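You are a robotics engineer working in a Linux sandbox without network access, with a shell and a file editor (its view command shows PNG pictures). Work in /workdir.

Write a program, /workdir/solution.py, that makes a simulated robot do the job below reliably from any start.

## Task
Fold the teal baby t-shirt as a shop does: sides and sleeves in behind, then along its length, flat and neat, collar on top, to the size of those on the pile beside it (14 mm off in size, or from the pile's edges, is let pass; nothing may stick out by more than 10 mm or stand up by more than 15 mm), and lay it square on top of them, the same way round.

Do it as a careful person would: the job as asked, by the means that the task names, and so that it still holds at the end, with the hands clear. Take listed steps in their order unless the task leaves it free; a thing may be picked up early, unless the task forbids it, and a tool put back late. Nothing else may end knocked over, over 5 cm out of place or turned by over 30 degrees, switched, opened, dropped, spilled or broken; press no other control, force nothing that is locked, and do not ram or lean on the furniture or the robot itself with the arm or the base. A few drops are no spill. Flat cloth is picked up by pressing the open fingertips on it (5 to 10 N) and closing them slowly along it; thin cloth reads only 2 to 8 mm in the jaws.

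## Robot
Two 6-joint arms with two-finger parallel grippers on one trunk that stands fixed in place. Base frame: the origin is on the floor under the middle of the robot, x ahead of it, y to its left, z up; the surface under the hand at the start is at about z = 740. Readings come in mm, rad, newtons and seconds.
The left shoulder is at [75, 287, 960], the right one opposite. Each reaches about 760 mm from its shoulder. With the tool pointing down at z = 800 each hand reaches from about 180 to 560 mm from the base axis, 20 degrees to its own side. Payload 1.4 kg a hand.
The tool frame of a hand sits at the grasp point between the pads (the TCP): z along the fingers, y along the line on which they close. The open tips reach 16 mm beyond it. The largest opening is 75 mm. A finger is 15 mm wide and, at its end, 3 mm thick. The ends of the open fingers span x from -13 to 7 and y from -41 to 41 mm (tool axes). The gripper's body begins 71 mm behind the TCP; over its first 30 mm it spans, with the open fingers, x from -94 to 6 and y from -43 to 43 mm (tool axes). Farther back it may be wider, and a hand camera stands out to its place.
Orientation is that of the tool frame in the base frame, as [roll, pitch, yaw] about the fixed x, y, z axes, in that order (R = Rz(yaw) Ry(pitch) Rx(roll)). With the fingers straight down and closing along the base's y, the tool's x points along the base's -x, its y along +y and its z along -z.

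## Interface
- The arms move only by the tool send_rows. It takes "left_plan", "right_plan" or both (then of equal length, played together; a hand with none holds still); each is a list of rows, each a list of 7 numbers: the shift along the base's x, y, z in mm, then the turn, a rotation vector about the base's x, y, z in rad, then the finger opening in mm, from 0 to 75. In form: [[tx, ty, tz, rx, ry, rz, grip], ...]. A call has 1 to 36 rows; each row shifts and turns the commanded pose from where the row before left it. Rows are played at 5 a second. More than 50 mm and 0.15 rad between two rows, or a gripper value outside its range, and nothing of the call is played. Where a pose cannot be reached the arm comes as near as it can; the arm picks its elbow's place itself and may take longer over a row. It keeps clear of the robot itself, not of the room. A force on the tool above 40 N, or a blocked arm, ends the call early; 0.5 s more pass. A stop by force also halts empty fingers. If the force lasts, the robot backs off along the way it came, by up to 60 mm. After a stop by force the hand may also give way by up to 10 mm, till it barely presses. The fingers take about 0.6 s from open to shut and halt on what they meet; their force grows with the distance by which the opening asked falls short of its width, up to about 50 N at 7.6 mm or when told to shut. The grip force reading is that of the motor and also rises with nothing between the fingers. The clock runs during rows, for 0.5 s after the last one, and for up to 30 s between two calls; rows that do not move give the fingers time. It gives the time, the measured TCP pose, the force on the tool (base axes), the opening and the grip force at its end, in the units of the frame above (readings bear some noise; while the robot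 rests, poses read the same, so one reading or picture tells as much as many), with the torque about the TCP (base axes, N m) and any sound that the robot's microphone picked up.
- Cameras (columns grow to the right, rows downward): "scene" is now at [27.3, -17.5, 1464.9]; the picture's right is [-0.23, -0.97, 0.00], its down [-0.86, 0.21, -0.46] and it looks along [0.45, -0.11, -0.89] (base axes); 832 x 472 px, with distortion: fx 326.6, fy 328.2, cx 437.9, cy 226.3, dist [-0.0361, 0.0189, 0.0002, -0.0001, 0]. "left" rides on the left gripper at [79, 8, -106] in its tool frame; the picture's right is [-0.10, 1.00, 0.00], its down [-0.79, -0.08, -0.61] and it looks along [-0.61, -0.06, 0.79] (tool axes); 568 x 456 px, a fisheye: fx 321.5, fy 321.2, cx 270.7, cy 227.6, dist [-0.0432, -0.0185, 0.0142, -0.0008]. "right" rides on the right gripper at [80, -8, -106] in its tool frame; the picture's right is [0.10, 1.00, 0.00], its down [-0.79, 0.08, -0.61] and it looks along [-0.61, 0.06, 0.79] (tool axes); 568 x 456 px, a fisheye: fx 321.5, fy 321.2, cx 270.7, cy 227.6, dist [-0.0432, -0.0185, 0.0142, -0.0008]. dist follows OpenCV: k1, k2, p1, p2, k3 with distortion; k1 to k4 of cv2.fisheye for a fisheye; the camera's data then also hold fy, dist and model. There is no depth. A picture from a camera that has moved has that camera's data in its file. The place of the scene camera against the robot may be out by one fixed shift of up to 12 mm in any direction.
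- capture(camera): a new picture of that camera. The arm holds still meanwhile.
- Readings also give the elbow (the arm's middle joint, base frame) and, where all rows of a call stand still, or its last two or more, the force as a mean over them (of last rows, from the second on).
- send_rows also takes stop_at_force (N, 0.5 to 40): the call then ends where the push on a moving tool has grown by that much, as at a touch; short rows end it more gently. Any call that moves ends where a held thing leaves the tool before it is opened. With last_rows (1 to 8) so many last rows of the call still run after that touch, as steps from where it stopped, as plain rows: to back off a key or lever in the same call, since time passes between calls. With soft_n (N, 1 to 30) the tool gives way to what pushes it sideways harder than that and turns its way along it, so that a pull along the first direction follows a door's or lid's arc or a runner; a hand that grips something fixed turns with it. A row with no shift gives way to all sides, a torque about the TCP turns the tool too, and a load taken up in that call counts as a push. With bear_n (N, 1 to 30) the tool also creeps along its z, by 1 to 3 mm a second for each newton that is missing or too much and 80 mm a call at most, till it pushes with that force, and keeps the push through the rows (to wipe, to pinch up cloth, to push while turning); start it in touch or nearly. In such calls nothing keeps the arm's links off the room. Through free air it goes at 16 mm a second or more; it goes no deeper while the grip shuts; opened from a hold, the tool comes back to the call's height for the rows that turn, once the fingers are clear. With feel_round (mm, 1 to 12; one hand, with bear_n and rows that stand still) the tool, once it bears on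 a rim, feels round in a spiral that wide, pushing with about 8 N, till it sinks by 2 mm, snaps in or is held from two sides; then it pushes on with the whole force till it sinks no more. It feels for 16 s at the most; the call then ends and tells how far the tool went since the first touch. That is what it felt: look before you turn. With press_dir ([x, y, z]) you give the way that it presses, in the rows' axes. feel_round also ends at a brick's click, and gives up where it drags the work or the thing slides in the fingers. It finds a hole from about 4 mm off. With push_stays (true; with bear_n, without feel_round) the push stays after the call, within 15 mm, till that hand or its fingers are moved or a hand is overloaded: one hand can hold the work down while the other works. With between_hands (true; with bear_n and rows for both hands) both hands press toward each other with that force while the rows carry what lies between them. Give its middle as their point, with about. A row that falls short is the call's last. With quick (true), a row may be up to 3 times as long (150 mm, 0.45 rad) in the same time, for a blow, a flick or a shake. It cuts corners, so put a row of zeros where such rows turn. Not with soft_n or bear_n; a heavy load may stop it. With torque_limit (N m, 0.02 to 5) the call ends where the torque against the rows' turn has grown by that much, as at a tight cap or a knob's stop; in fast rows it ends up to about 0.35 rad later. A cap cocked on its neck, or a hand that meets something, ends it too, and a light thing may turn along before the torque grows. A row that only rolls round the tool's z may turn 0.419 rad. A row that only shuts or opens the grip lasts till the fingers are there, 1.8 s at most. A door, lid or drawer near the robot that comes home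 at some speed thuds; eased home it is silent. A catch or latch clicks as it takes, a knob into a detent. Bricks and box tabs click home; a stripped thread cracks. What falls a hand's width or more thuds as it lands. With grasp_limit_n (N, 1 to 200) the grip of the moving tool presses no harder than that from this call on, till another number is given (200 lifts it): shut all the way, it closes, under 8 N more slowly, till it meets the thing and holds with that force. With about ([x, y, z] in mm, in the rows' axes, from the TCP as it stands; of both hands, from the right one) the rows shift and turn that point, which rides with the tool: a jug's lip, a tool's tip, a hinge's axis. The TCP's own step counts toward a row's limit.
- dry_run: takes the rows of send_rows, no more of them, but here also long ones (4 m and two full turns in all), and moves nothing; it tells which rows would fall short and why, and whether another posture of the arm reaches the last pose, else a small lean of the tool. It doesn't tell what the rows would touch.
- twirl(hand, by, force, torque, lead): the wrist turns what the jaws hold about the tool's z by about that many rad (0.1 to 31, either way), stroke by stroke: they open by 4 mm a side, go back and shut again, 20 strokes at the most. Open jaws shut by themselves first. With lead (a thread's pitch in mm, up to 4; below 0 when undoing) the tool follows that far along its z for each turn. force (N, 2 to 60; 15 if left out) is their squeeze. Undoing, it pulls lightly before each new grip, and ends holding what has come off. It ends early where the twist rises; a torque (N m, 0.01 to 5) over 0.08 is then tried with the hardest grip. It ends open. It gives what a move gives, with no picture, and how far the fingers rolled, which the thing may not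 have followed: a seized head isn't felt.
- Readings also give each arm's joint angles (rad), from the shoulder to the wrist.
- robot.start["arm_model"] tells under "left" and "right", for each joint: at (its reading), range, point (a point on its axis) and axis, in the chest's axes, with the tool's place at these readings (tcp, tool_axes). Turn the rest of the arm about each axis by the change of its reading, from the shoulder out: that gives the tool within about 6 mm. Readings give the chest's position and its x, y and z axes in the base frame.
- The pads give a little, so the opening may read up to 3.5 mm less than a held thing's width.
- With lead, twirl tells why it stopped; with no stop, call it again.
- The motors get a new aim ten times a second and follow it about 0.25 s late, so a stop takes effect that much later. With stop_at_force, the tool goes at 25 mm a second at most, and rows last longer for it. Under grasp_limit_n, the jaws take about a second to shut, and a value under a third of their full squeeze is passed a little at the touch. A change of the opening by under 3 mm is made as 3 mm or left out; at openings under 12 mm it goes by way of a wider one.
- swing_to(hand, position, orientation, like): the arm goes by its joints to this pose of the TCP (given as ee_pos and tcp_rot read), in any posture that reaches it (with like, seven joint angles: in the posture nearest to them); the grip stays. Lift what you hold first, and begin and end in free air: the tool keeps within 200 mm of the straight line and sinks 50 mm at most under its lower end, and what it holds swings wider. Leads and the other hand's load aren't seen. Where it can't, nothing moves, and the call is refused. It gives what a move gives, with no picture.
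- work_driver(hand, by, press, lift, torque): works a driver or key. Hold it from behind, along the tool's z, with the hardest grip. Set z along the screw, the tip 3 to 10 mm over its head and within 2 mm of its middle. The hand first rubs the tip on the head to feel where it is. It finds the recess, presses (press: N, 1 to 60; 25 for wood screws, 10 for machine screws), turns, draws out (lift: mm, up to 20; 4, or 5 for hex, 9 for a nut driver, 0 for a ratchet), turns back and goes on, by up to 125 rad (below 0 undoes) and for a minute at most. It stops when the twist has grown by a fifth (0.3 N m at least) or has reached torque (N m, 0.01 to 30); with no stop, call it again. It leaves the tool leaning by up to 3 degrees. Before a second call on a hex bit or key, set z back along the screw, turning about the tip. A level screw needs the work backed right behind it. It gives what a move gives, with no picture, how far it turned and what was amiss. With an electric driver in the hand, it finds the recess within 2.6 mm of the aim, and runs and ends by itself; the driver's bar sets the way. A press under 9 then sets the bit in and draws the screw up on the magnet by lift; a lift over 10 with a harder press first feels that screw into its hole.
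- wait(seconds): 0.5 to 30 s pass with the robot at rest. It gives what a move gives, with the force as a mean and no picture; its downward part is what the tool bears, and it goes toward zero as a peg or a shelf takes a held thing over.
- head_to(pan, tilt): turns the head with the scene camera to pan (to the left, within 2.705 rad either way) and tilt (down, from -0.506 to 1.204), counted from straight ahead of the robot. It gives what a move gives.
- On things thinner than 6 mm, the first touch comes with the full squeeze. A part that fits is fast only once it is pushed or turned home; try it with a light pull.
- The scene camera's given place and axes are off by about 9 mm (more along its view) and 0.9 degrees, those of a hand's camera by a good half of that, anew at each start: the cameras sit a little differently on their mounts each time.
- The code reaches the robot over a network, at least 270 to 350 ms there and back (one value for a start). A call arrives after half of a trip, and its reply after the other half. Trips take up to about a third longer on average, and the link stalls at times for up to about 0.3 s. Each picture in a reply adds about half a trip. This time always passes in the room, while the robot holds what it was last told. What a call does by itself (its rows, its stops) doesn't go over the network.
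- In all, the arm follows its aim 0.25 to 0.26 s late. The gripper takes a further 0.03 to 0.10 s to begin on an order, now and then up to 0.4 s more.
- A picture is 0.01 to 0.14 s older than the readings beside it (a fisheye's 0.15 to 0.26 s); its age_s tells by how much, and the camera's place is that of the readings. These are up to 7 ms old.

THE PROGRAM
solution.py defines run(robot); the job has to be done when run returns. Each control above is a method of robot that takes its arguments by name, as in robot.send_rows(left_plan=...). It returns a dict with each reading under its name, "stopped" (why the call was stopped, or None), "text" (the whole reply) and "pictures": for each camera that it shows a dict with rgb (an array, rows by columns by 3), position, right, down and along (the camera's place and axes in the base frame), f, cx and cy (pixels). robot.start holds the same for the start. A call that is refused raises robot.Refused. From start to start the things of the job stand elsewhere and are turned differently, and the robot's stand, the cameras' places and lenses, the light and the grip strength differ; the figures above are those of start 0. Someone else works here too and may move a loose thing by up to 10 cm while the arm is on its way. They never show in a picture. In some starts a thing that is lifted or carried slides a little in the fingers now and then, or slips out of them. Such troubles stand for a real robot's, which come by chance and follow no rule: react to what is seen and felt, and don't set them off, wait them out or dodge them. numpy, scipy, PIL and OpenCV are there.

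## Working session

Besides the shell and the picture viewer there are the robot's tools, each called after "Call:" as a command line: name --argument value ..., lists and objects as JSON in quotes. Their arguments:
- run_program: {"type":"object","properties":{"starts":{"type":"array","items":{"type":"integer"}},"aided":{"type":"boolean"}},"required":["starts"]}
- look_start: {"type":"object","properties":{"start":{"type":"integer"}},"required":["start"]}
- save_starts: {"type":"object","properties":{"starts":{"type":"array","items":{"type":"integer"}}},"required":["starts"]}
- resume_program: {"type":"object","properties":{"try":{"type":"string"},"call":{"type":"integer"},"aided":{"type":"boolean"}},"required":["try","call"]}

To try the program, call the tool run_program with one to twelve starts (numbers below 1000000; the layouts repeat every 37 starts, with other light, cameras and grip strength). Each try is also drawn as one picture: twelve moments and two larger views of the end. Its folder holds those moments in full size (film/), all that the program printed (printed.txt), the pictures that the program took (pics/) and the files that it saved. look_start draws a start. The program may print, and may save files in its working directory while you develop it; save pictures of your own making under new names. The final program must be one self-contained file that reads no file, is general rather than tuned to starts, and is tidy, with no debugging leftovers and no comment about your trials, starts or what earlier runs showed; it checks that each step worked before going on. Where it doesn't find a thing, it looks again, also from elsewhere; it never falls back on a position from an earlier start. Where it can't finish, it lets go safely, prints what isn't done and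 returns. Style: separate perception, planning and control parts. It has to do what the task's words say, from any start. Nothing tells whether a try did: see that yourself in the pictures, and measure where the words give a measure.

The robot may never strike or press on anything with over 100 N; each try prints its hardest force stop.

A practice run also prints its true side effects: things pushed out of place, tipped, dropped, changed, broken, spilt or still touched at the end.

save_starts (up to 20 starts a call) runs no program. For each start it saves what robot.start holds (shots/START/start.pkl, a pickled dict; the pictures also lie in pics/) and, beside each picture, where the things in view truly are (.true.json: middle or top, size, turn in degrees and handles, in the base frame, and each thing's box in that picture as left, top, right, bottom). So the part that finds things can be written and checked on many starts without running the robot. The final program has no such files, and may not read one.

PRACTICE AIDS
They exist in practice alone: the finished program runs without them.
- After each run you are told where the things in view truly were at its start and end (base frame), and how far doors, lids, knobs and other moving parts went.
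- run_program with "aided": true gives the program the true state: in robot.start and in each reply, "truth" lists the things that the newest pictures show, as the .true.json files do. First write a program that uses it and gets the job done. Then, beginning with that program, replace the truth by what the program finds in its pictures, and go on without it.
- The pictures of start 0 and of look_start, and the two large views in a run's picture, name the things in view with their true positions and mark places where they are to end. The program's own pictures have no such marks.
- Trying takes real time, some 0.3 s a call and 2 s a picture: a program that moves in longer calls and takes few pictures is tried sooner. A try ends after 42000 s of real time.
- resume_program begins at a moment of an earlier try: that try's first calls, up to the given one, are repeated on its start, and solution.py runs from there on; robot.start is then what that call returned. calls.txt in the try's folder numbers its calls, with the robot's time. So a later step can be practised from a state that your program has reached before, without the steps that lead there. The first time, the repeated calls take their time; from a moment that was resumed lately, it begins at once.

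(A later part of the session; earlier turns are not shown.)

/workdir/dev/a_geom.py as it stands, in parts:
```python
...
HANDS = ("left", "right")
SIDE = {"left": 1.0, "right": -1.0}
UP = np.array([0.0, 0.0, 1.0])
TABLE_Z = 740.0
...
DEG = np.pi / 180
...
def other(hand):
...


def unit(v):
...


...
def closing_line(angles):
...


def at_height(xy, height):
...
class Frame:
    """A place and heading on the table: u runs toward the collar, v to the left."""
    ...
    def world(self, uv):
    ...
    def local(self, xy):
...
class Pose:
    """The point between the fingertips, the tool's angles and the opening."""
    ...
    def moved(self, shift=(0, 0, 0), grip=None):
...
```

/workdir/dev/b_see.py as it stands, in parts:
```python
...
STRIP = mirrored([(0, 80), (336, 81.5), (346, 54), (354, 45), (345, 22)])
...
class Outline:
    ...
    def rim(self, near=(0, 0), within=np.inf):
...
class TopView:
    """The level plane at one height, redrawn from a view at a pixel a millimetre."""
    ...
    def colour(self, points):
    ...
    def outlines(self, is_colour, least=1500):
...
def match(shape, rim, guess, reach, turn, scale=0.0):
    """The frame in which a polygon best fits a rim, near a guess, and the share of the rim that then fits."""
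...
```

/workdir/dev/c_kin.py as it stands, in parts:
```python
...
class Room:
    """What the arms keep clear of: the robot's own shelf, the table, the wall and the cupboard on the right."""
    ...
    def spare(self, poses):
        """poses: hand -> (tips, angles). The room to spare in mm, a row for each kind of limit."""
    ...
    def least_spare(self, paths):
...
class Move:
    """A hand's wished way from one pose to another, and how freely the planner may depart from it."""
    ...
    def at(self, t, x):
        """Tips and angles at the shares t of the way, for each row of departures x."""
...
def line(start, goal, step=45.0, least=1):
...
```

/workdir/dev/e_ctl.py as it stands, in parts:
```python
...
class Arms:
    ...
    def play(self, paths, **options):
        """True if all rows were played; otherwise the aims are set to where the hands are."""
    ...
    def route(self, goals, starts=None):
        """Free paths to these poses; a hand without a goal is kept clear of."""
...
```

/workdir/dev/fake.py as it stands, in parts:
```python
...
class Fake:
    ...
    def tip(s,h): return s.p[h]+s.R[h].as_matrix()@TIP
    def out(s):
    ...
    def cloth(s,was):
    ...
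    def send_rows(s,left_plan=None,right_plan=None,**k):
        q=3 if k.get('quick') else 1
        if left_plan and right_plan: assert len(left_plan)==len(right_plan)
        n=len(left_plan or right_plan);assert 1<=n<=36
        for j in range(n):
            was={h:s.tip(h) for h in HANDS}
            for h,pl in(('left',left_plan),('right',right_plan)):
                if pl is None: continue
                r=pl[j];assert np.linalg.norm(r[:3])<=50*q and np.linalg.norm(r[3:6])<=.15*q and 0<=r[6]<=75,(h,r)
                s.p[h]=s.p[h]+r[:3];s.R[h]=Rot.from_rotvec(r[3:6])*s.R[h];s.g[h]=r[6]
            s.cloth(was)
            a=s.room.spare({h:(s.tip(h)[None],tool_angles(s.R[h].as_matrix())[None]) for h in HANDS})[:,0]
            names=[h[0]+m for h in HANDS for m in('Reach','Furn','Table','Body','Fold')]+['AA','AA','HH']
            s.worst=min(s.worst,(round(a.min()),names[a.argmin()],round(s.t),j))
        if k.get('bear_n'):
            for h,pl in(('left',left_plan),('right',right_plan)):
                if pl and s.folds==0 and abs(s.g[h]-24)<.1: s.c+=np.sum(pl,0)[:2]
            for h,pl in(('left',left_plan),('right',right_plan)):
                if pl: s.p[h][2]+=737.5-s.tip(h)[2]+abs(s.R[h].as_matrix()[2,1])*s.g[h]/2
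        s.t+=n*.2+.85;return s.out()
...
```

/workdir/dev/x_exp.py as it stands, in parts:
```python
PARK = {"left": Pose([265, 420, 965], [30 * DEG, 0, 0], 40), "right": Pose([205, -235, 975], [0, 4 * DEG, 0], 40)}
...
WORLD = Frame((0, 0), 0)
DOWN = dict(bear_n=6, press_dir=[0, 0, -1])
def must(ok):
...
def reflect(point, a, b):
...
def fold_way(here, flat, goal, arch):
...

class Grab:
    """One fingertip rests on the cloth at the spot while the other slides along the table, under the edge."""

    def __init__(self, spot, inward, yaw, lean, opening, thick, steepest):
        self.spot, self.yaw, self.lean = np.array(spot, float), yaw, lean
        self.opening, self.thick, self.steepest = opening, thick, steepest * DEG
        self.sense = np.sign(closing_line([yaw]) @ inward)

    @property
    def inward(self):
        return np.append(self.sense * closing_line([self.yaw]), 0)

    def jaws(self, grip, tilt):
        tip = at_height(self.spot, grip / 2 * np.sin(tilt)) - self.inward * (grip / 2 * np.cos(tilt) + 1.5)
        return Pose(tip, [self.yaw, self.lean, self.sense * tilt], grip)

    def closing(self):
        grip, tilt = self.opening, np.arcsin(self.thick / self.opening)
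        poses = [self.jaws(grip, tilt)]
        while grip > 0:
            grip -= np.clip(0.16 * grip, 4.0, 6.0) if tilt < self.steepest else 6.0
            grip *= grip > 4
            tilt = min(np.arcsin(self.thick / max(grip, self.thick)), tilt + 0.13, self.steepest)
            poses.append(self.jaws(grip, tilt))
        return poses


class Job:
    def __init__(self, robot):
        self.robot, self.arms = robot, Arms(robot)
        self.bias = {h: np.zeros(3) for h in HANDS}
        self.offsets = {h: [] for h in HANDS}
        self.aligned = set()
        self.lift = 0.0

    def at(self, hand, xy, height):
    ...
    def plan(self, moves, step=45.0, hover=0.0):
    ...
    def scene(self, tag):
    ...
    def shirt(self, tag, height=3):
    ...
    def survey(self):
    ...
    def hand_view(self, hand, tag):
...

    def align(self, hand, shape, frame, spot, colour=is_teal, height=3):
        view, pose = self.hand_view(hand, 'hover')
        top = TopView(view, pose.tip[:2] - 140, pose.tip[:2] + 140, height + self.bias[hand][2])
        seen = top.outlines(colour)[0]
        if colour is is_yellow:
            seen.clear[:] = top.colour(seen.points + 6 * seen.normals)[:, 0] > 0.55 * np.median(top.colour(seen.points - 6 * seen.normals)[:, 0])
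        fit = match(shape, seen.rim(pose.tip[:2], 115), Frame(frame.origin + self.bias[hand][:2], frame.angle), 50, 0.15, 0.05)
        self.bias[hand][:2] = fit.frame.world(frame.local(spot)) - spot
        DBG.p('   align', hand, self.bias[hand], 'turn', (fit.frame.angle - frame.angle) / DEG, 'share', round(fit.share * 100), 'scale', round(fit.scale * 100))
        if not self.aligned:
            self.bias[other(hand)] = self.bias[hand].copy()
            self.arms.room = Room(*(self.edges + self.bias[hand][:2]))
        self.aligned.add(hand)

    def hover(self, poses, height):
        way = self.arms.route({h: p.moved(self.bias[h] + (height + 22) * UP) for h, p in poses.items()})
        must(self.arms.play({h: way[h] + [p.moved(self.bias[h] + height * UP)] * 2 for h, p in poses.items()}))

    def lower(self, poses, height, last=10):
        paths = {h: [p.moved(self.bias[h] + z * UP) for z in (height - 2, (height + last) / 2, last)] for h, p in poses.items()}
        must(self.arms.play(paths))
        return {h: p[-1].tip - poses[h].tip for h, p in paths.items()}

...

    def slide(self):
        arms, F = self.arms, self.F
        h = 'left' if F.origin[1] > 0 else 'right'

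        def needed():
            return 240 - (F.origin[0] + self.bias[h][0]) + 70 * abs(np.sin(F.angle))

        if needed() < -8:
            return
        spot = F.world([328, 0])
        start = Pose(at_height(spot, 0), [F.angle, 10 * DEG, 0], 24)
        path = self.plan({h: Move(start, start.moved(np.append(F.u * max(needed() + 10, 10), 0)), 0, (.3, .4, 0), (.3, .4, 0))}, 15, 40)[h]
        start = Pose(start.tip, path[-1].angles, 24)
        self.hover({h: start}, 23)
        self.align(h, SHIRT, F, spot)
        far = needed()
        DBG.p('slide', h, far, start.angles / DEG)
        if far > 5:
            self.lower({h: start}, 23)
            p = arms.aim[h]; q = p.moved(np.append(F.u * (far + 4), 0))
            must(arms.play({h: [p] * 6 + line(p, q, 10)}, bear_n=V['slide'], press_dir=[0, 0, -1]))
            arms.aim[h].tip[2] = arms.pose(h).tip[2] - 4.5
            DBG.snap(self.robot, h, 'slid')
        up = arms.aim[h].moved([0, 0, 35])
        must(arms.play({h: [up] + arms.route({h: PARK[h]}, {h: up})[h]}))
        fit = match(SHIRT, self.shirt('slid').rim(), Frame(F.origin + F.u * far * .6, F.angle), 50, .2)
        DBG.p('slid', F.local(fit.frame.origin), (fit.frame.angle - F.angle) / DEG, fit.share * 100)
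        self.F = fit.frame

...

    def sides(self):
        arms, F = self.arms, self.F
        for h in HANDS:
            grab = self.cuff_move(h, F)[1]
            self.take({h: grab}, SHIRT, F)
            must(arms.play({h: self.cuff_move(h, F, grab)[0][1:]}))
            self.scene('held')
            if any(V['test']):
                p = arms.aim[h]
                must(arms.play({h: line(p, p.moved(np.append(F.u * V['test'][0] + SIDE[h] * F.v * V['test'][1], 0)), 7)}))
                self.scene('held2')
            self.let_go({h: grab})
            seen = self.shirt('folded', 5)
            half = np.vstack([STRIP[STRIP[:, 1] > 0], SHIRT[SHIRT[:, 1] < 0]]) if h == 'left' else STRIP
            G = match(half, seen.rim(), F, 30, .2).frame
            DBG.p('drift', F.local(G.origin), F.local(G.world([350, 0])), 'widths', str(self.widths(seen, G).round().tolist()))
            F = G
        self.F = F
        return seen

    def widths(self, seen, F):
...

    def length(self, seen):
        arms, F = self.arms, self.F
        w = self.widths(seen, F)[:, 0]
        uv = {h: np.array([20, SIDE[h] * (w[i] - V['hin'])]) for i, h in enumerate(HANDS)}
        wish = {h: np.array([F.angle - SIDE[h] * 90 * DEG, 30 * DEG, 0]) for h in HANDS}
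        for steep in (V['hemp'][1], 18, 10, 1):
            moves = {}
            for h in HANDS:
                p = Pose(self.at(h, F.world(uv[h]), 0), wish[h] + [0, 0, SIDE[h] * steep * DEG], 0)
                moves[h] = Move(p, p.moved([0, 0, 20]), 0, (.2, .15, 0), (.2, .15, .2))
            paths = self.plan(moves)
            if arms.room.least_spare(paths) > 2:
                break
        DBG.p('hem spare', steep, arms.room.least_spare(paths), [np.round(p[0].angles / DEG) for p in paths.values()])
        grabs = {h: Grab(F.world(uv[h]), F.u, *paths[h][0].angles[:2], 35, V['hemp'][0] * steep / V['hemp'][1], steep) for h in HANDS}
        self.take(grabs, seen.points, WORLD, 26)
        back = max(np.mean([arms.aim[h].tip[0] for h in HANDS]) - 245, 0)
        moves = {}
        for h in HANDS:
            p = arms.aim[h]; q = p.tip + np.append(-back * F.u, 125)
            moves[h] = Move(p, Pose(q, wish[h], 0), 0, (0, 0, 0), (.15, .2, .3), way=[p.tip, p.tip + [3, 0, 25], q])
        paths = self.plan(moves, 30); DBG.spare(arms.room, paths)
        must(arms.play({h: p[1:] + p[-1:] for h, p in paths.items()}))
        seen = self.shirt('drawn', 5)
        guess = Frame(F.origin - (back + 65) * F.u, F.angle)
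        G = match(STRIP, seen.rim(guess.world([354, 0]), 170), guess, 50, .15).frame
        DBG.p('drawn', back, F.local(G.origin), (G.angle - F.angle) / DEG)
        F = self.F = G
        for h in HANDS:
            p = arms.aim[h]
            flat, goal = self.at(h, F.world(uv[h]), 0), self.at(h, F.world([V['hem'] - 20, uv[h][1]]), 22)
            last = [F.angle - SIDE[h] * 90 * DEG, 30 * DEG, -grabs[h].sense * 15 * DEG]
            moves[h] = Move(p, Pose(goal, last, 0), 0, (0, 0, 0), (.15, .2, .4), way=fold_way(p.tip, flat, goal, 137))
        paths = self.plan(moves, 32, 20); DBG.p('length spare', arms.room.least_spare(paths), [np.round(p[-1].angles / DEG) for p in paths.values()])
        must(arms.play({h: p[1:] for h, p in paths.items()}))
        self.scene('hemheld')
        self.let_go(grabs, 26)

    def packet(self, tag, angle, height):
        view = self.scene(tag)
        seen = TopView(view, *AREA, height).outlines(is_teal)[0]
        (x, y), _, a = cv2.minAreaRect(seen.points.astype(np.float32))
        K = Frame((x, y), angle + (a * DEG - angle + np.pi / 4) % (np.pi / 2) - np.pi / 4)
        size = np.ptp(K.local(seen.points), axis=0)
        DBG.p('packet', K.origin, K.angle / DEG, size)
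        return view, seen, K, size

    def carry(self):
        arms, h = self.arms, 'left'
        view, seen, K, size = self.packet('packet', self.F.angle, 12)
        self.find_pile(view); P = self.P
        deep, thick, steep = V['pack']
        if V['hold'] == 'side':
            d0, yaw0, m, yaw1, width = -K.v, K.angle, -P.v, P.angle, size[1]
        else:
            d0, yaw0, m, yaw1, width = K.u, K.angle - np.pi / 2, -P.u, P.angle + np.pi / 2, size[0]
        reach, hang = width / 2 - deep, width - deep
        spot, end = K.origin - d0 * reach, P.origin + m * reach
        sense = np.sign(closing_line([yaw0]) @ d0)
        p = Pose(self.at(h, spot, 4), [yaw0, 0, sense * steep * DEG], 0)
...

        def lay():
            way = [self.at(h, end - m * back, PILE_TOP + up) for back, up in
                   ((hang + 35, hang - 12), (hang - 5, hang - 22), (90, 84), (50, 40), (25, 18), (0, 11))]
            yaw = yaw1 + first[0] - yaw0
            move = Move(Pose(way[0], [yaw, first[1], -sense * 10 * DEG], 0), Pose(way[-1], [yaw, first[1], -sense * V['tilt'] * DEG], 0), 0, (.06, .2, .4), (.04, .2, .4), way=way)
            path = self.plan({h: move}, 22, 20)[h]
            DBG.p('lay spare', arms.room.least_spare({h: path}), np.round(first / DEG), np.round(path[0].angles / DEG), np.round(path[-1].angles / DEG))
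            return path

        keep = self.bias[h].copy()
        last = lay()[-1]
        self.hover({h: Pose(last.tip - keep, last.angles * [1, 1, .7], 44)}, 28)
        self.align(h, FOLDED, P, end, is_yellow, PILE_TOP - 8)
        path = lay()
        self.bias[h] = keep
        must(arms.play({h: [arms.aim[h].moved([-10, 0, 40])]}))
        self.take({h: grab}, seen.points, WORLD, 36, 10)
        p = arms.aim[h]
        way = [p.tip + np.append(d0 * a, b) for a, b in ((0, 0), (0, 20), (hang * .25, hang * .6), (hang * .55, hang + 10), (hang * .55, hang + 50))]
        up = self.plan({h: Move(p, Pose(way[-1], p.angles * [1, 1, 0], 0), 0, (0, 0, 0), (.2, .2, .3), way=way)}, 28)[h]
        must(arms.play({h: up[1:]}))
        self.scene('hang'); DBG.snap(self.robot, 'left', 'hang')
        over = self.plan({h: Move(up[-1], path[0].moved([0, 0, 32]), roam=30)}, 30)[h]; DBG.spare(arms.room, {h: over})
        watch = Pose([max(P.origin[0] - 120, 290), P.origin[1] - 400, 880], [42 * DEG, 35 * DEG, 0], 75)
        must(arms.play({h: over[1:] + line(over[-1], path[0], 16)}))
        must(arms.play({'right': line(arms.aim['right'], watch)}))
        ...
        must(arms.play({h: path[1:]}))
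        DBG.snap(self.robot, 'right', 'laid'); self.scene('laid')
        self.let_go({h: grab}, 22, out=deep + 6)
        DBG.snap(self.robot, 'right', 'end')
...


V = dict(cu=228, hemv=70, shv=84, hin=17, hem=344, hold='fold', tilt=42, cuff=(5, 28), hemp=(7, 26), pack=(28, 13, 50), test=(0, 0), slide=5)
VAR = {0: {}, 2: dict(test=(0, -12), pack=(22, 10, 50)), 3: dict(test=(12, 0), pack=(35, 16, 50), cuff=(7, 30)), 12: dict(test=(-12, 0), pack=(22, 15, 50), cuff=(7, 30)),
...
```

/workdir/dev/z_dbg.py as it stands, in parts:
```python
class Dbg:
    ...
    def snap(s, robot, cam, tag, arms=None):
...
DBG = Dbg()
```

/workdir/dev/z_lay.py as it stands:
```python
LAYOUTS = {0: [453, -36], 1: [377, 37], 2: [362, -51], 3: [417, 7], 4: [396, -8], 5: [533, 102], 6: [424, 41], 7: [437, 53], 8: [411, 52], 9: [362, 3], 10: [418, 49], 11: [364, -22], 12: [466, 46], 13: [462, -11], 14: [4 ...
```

View /workdir/dev/m.png

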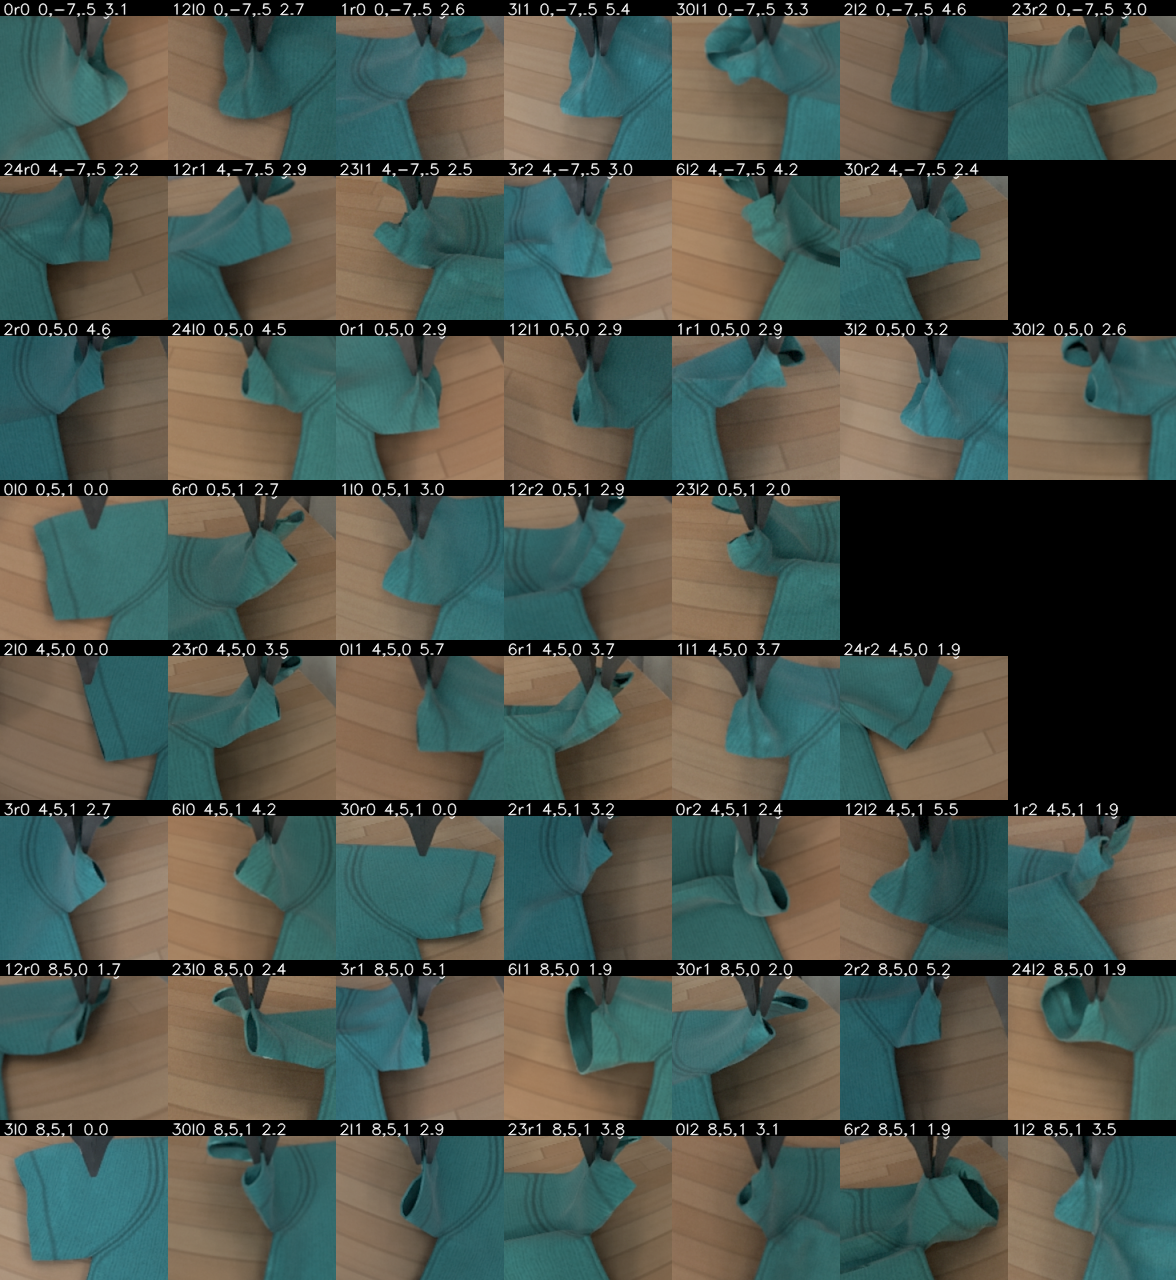

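```bash
cd /workdir/dev; python3 - <<'E'
s=open('x_exp.py').read()
def cut(a,b,new):
    global s
    i=s.index(a);j=s.index(b,i) if b else len(s)
    s=s[:i]+new+s[j:]
cut('class Grab:','class Job:','''class Grab:
    """The fingertips press beside each other; the inner one, at the spot, makes this share of the closing."""

    def __init__(self, spot, inward, yaw, lean, opening, share, least=0.0, tilt=0.0):
        self.spot, self.yaw, self.lean = np.array(spot, float), yaw, lean
        self.opening, self.share, self.least, self.tilt = opening, share, least, tilt
        self.sense = np.sign(closing_line([yaw]) @ inward)

    @property
    def inward(self):
        return np.append(self.sense * closing_line([self.yaw]), 0)

    def closing(self):
        grips = np.linspace(self.opening, 0, int(self.opening / 5.2) + 1)
        return [Pose(at_height(self.spot, 0) - self.inward * (grip / 2 + 1.5 + self.share * (self.opening - grip)),
                     [self.yaw, self.lean, self.sense * self.tilt], grip) for grip in grips]


''')
cut('    def align(','    def hover(','''    def align(self, hand, shape, frame, spot, colour=is_teal, height=3, tag='hover'):
        view, pose = self.hand_view(hand, tag)
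        top = TopView(view, pose.tip[:2] - 140, pose.tip[:2] + 140, height + self.bias[hand][2])
        seen = top.outlines(colour)[0]
        if colour is is_yellow:
            seen.clear[:] = top.colour(seen.points + 6 * seen.normals)[:, 0] > 0.55 * np.median(top.colour(seen.points - 6 * seen.normals)[:, 0])
        fit = match(shape, seen.rim(pose.tip[:2], 115), Frame(frame.origin + self.bias[hand][:2], frame.angle), 50, 0.15, 0.05)
        bias = fit.frame.world(frame.local(spot)) - spot
        DBG.p('   align', tag, hand, bias, 'turn', (fit.frame.angle - frame.angle) / DEG, 'share', round(fit.share * 100), 'scale', round(fit.scale * 100))
        if tag == 'press':
            return
        self.bias[hand][:2] = bias
        if not self.aligned:
            self.bias[other(hand)] = self.bias[hand].copy()
            self.arms.room = Room(*(self.edges + self.bias[hand][:2]))
        self.aligned.add(hand)

''')
cut('    def lower(','    def slide(','''    def touch(self, hand):
        arms = self.arms
        p = arms.aim[hand]
        for _ in range(2):
            arms.play({hand: line(arms.aim[hand], p.moved([0, 0, -27]), 1.5)}, stop_at_force=9)
            if p.tip[2] - arms.aim[hand].tip[2] > 3:
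                break
        return arms.aim[hand].tip[2]

    def take(self, grabs, shape, frame, height=23, rim=3, thick=1.5):
        arms = self.arms
        self.hover({h: g.closing()[0] for h, g in grabs.items()}, height)
        for h, g in grabs.items():
            self.align(h, shape, frame, g.spot, height=rim)
        must(arms.play({h: [g.closing()[0].moved(self.bias[h] + z * UP) for z in (height - 2, height - 6, thick + 9)] for h, g in grabs.items()}))
        todo = dict(grabs)
        for again in range(2):
            paths = {}
            for h, g in todo.items():
                self.bias[h][2] = self.touch(h) - TABLE_Z - thick
                if not again:
                    self.align(h, shape, frame, g.spot, height=rim, tag='press')
                c = [p.moved(self.bias[h] + thick * UP) for p in g.closing()]
                paths[h] = c[:1] * 4 + c[1:] + [c[-1].moved(0.3 * g.inward)]
            ok = arms.play(paths, **DOWN)
            for h in todo:
                z = arms.pose(h).tip[2]
                self.bias[h][2] = z - TABLE_Z - thick
                if ok:
                    arms.aim[h].tip[2] = z - 6
                DBG.snap(self.robot, h, 'shut')
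                DBG.p('PINCH', h, again, ok, arms.opening(h), round(grabs[h].lean / DEG))
            todo = {h: g for h, g in todo.items() if not g.least <= arms.opening(h) < 18}
            if again or not todo:
                break
            paths = {}
            for h, g in todo.items():
                paths[h] = [p.moved(self.bias[h] + (thick + 1) * UP) for p in g.closing()[-2::-2]]
                g.tilt -= 3 * DEG
                g.spot += 2 * g.inward[:2]
                paths[h] += [g.closing()[0].moved(self.bias[h] + z * UP) for z in (16, 16, 9)]
            must(arms.play(paths))

    def let_go(self, grabs, opening=22, tag='over', out=13, rise=3):
        first, moves = {}, {}
        for h, g in grabs.items():
            DBG.snap(self.robot, h, tag)
            Q = self.arms.aim[h]
            y = g.sense * Q.axes[:, 1]
            d = unit(y * [1, 1, 0])
            first[h] = [Q.moved(-y * (a - 4) / 2 + d * b, a) for a, b in ((opening * .55, opening * .18), (opening, opening * .4))]
            way = [first[h][-1].tip + d * a + b * UP for a, b in ((0, 0), (out * .75, rise), (out, rise + 11), (out - 6, 42))]
            moves[h] = Move(first[h][-1], Pose(way[-1], Q.angles * [1, 1, .7], opening), 0, (0, 0, 0), (.1, .3, .5), way=way)
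        away = self.plan(moves, 14); DBG.spare(self.arms.room, away)
        way = self.arms.route({h: PARK[h] for h in grabs}, {h: away[h][-1] for h in grabs})
        if not self.arms.play({h: first[h] + away[h][1:] + way[h] for h in grabs}):
            must(self.arms.play(self.arms.route({h: PARK[h] for h in grabs})))

''')
cut('    def slide(','    def sides(','''    def slide(self, seen):
        arms, F = self.arms, self.F
        h = 'left' if F.origin[1] > -20 else 'right'
        far = 212 - (F.origin[0] + self.bias['left'][0]) + 70 * abs(np.sin(F.angle))
        if far < 3:
            return seen
        start = Pose(at_height(F.world([322, 0]), 0), [F.angle, 10 * DEG, 0], 24)
        shift = np.append(F.u * (far + 5), 0)
        path = self.plan({h: Move(start.moved(self.bias[h]), start.moved(self.bias[h] + shift), 0, (.3, .4, 0), (.3, .4, 0))}, 15, 40)[h]
        start = Pose(start.tip, path[-1].angles, 24)
        DBG.p('slide', h, far, start.angles / DEG)
        self.hover({h: start}, 14)
        self.touch(h)
        p = arms.aim[h]
        if arms.play({h: [p] * 4 + line(p, p.moved(shift), 10)}, bear_n=4, press_dir=[0, 0, -1]):
            arms.aim[h].tip[2] = arms.pose(h).tip[2] - 6
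        up = arms.aim[h].moved([0, 0, 35])
        must(arms.play({h: [up] + arms.route({h: PARK[h]}, {h: up})[h]}))
        seen = self.shirt('slid', 5)
        fit = match(STRIP, seen.rim(), Frame(F.origin + F.u * far, F.angle), 50, .2)
        DBG.p('slid', F.local(fit.frame.origin), (fit.frame.angle - F.angle) / DEG, fit.share * 100)
        self.F = fit.frame
        return seen

    def cuff_move(self, hand, F, grab=None):
        k, v = SIDE[hand], V
        opening, inside, share = v['cuff']
        uv = np.array([v['cu'], k * (173 + (v['cu'] - 193) * .507)]) + (opening + inside + 3) * np.array([.375, -k * .927])
        end = reflect(uv, np.array([0, k * v['hemv']]), np.array([336, k * v['shv']]))
        slant = np.arctan2(v['shv'] - v['hemv'], 336)
        first = self.arms.aim[hand].angles if grab else np.array([F.angle + k * 22 * DEG, 0, 0])
        flat, goal = self.at(hand, F.world(uv + [0, k * opening * share]), 0), self.at(hand, F.world(end - np.array(v['test']) * [1, k]), 17)
        here = self.arms.aim[hand].tip if grab else flat
        last = [2 * F.angle - first[0] + 2 * k * slant, 0, k * 18 * DEG]
        move = Move(Pose(here, first, 0), Pose(goal, last, 0), 0, (0, 0, 0) if grab else (.15, .4, 0), (.12, .4, .3),
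                    way=fold_way(here, flat, goal, v['arch'] * np.linalg.norm(uv - end)))
        path = self.plan({hand: move}, 28, 0 if grab else 45)[hand]
        if not grab:
            DBG.p('cuff', hand, 'spare', self.arms.room.least_spare({hand: path}), np.round(path[0].angles / DEG), np.round(path[-1].angles / DEG))
        return path, Grab(F.world(uv), -k * F.v, *path[0].angles[:2], opening, share, 2.45)

''')
s=s.replace("self.let_go({h: grab})\n","self.let_go({h: grab}, out=V['sweep'])\n")
cut('    def length(','    def packet(','''    def length(self, seen):
        arms, F = self.arms, self.F
        w = self.widths(seen, F)[:, 0]
        opening, inside, share = V['hemp']
        foot = opening + inside + 3
        uv = {h: np.array([foot, SIDE[h] * (w[i] - V['hin'])]) for i, h in enumerate(HANDS)}
        wish = {h: np.array([F.angle - SIDE[h] * 90 * DEG, 30 * DEG, 0]) for h in HANDS}
        moves = {}
        for h in HANDS:
            p = Pose(self.at(h, F.world(uv[h] - [opening / 2, 0]), 0), wish[h], 0)
            moves[h] = Move(p, p.moved([0, 0, 45]), 0, (.12, .15, 0), (.12, .15, 0))
        paths = self.plan(moves)
        DBG.p('hem spare', arms.room.least_spare(paths), [np.round(p[0].angles / DEG) for p in paths.values()])
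        grabs = {h: Grab(F.world(uv[h]), F.u, *paths[h][0].angles[:2], opening, share, 2.45) for h in HANDS}
        self.take(grabs, seen.points, WORLD, 26, thick=3)
        back = np.mean([arms.aim[h].tip[0] for h in HANDS]) - 255
        span = V['hem'] - 2 * foot
        moves = {}
        for h in HANDS:
            p = arms.aim[h]; q = p.tip + np.append(-back * F.u, .41 * span)
            moves[h] = Move(p, Pose(q, wish[h], 0), 0, (0, 0, 0), (.15, .2, .3), way=[p.tip, p.tip + [0, 0, 25], q])
        paths = self.plan(moves, 30); DBG.spare(arms.room, paths)
        must(arms.play({h: p[1:] + p[-1:] for h, p in paths.items()}))
        seen = self.shirt('drawn', 5)
        guess = Frame(F.origin - (back + 70) * F.u, F.angle)
        G = match(STRIP, seen.rim(guess.world([354, 0]), 170), guess, 50, .15).frame
        DBG.p('drawn', back, F.local(G.origin), (G.angle - F.angle) / DEG, [arms.opening(h) for h in HANDS])
        F = self.F = G
        for h in HANDS:
            p = arms.aim[h]
            flat, goal = self.at(h, F.world(uv[h]), 0), self.at(h, F.world([V['hem'] - foot, uv[h][1]]), 24)
            last = [F.angle - SIDE[h] * 90 * DEG, 30 * DEG, -grabs[h].sense * 15 * DEG]
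            moves[h] = Move(p, Pose(goal, last, 0), 0, (0, 0, 0), (.15, .2, .4), way=fold_way(p.tip, flat, goal, .45 * span))
        paths = self.plan(moves, 32, 20); DBG.p('length spare', arms.room.least_spare(paths), [np.round(p[-1].angles / DEG) for p in paths.values()])
        must(arms.play({h: p[1:] for h, p in paths.items()}))
        self.scene('hemheld')
        self.let_go(grabs, 26, out=V['sweep'])

''')
cut("        deep, thick, steep = V['pack']","        def lay():","""        deep, tilt, share = V['pack']
        d0, yaw0, m, yaw1, width = K.u, K.angle - np.pi / 2, -P.u, P.angle + np.pi / 2, size[0]
        reach, hang = width / 2 - deep, width - deep
        spot, end = K.origin - d0 * reach, P.origin + m * reach
        sense = np.sign(closing_line([yaw0]) @ d0)
        p = Pose(self.at(h, spot - d0 * 20, 4), [yaw0, 0, 0], 0)
        first = self.plan({h: Move(p, p.moved([0, 0, 50]), 0, (.05, .3, 0), (.05, .3, 0))})[h][0].angles
        grab = Grab(spot, d0, *first[:2], deep + 8, share, 2.0, tilt * DEG)

""")
s=s.replace("self.take({h: grab}, seen.points, WORLD, 36, 10)","self.take({h: grab}, seen.points, WORLD, 40, 10, 6)")
s=s.replace("self.let_go({h: grab}, 22, out=deep + 6)","self.let_go({h: grab}, 36, out=deep - 4)")
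cut("V = dict(cu=228",None,'''V = dict(cu=224, hemv=70, shv=84, arch=.45, sweep=28, hin=17, hem=344, tilt=42, cuff=(28, 4, .4), hemp=(32, 4, .3), pack=(34, 2, .1), test=(0, 0))
VAR = {0: {}, 2: dict(test=(0, -12), pack=(26, 2, .1)), 3: dict(test=(12, 0), pack=(42, 2, .1), cuff=(32, 6, .5)), 12: dict(test=(-12, 0), pack=(26, 5, .1), cuff=(24, 4, .2)),
       24: dict(test=(0, -12), pack=(42, 0, .5), hemp=(38, 4, .3)), 6: dict(test=(12, 0), cuff=(24, 4, .5), pack=(34, 0, .5)), 23: dict(tilt=30, sweep=16),
       11: dict(test=(0, -12), hemp=(26, 4, .3), tilt=50), 1: dict(test=(-12, 0), cuff=(32, 4, .2), hemp=(32, -10, .1)), 14: dict(arch=.52, hemp=(32, -10, .1), tilt=30),
       30: dict(test=(12, 0), cu=212, sweep=36), 9: dict(cu=212, arch=.52, sweep=16)}


def run(robot):
    t = {x['name']: x for x in robot.start['truth']}
    c = np.array(t['teal baby t-shirt']['centre'][:2])
    V.update(VAR.get(min(LAYOUTS, key=lambda i: np.linalg.norm(c - LAYOUTS[i])), {})); DBG.p(V)
    job = Job(robot)
    try:
        job.survey()
        job.length(job.slide(job.sides()))
        job.carry()
    except Exception as e:
        import traceback
        DBG.p(traceback.format_exc()); print('failed', repr(e))
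''')
open('x_exp.py','w').write(s)
s=open('fake.py').read()
s=s.replace("if pl and s.folds==0 and abs(s.g[h]-24)<.1","if pl and s.folds==2 and abs(s.g[h]-24)<.1")
s=s.replace("            s.cloth(was)\n","""            if k.get('stop_at_force') and any(pl and s.tip(h)[2]<742 for h,pl in(('left',left_plan),('right',right_plan))):
                s.t+=j*.2+.85;return dict(s.out(),stopped='touch')
            s.cloth(was)
""")
s=s.replace("737.5-s.tip(h)[2]+","736-s.tip(h)[2]+")
open('fake.py','w').write(s)
E
./mk.sh a_geom.py b_see.py c_kin.py e_ctl.py z_dbg.py z_lay.py x_exp.py; (python3 fake.py 0 2 3 12 24 6 & python3 fake.py 23 11 1 14 30 9; wait) 2>&1 | tail -30; grep -h -E "route spare" /tmp/fk/{0,2,3,12,24,6,23,11,1,14,30,9}/log.txt | tr '\n' ';'
```

```text
built
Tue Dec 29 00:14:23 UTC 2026
0 t 122 cpu 12 worst (7, 'lReach', 93, 7) box [-87. -90.] [104.  97.]
23 t 122 cpu 12 worst (8, 'lReach', 67, 6) box [-87. -91.] [105.  98.]
2 t 138 cpu 10 worst (-2, 'lReach', 18, 1) box [-87. -89.] [104.  99.]
11 t 135 cpu 10 worst (0, 'rReach', 38, 1) box [-86. -90.] [104.  99.]
3 t 123 cpu 11 worst (3, 'lReach', 18, 1) box [-88. -92.] [103. 102.]
1 t 133 cpu 12 worst (-2, 'rFurn', 2, 4) box [-88. -84.] [101.  98.]
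12 t 125 cpu 12 worst (7, 'rFurn', 30, 3) box [-89. -89.] [103.  91.]
14 t 123 cpu 11 worst (7, 'lReach', 94, 7) box [-86. -86.] [103. 103.]
24 t 126 cpu 13 worst (4, 'rReach', 38, 1) box [-68. -89.] [124.  99.]
30 t 128 cpu 12 worst (3, 'lReach', 18, 1) box [-86. -89.] [105. 101.]
6 t 127 cpu 13 worst (-2, 'lReach', 19, 1) box [-71. -87.] [121. 102.]
9 t 135 cpu 13 worst (7, 'lReach', 106, 7) box [-87. -89.] [103. 101.]
   route spare -2 lReach 0/6;   route spare 3 lReach 0/6;   route spare 3 rReach 0/6;   route spare -2 lReach 0/6;   route spare 2 lReach 0/6;   route spare 0 rReach 0/6;   route spare 2 rFurn 9/10;   route spare 3 lReach 0/7;
```

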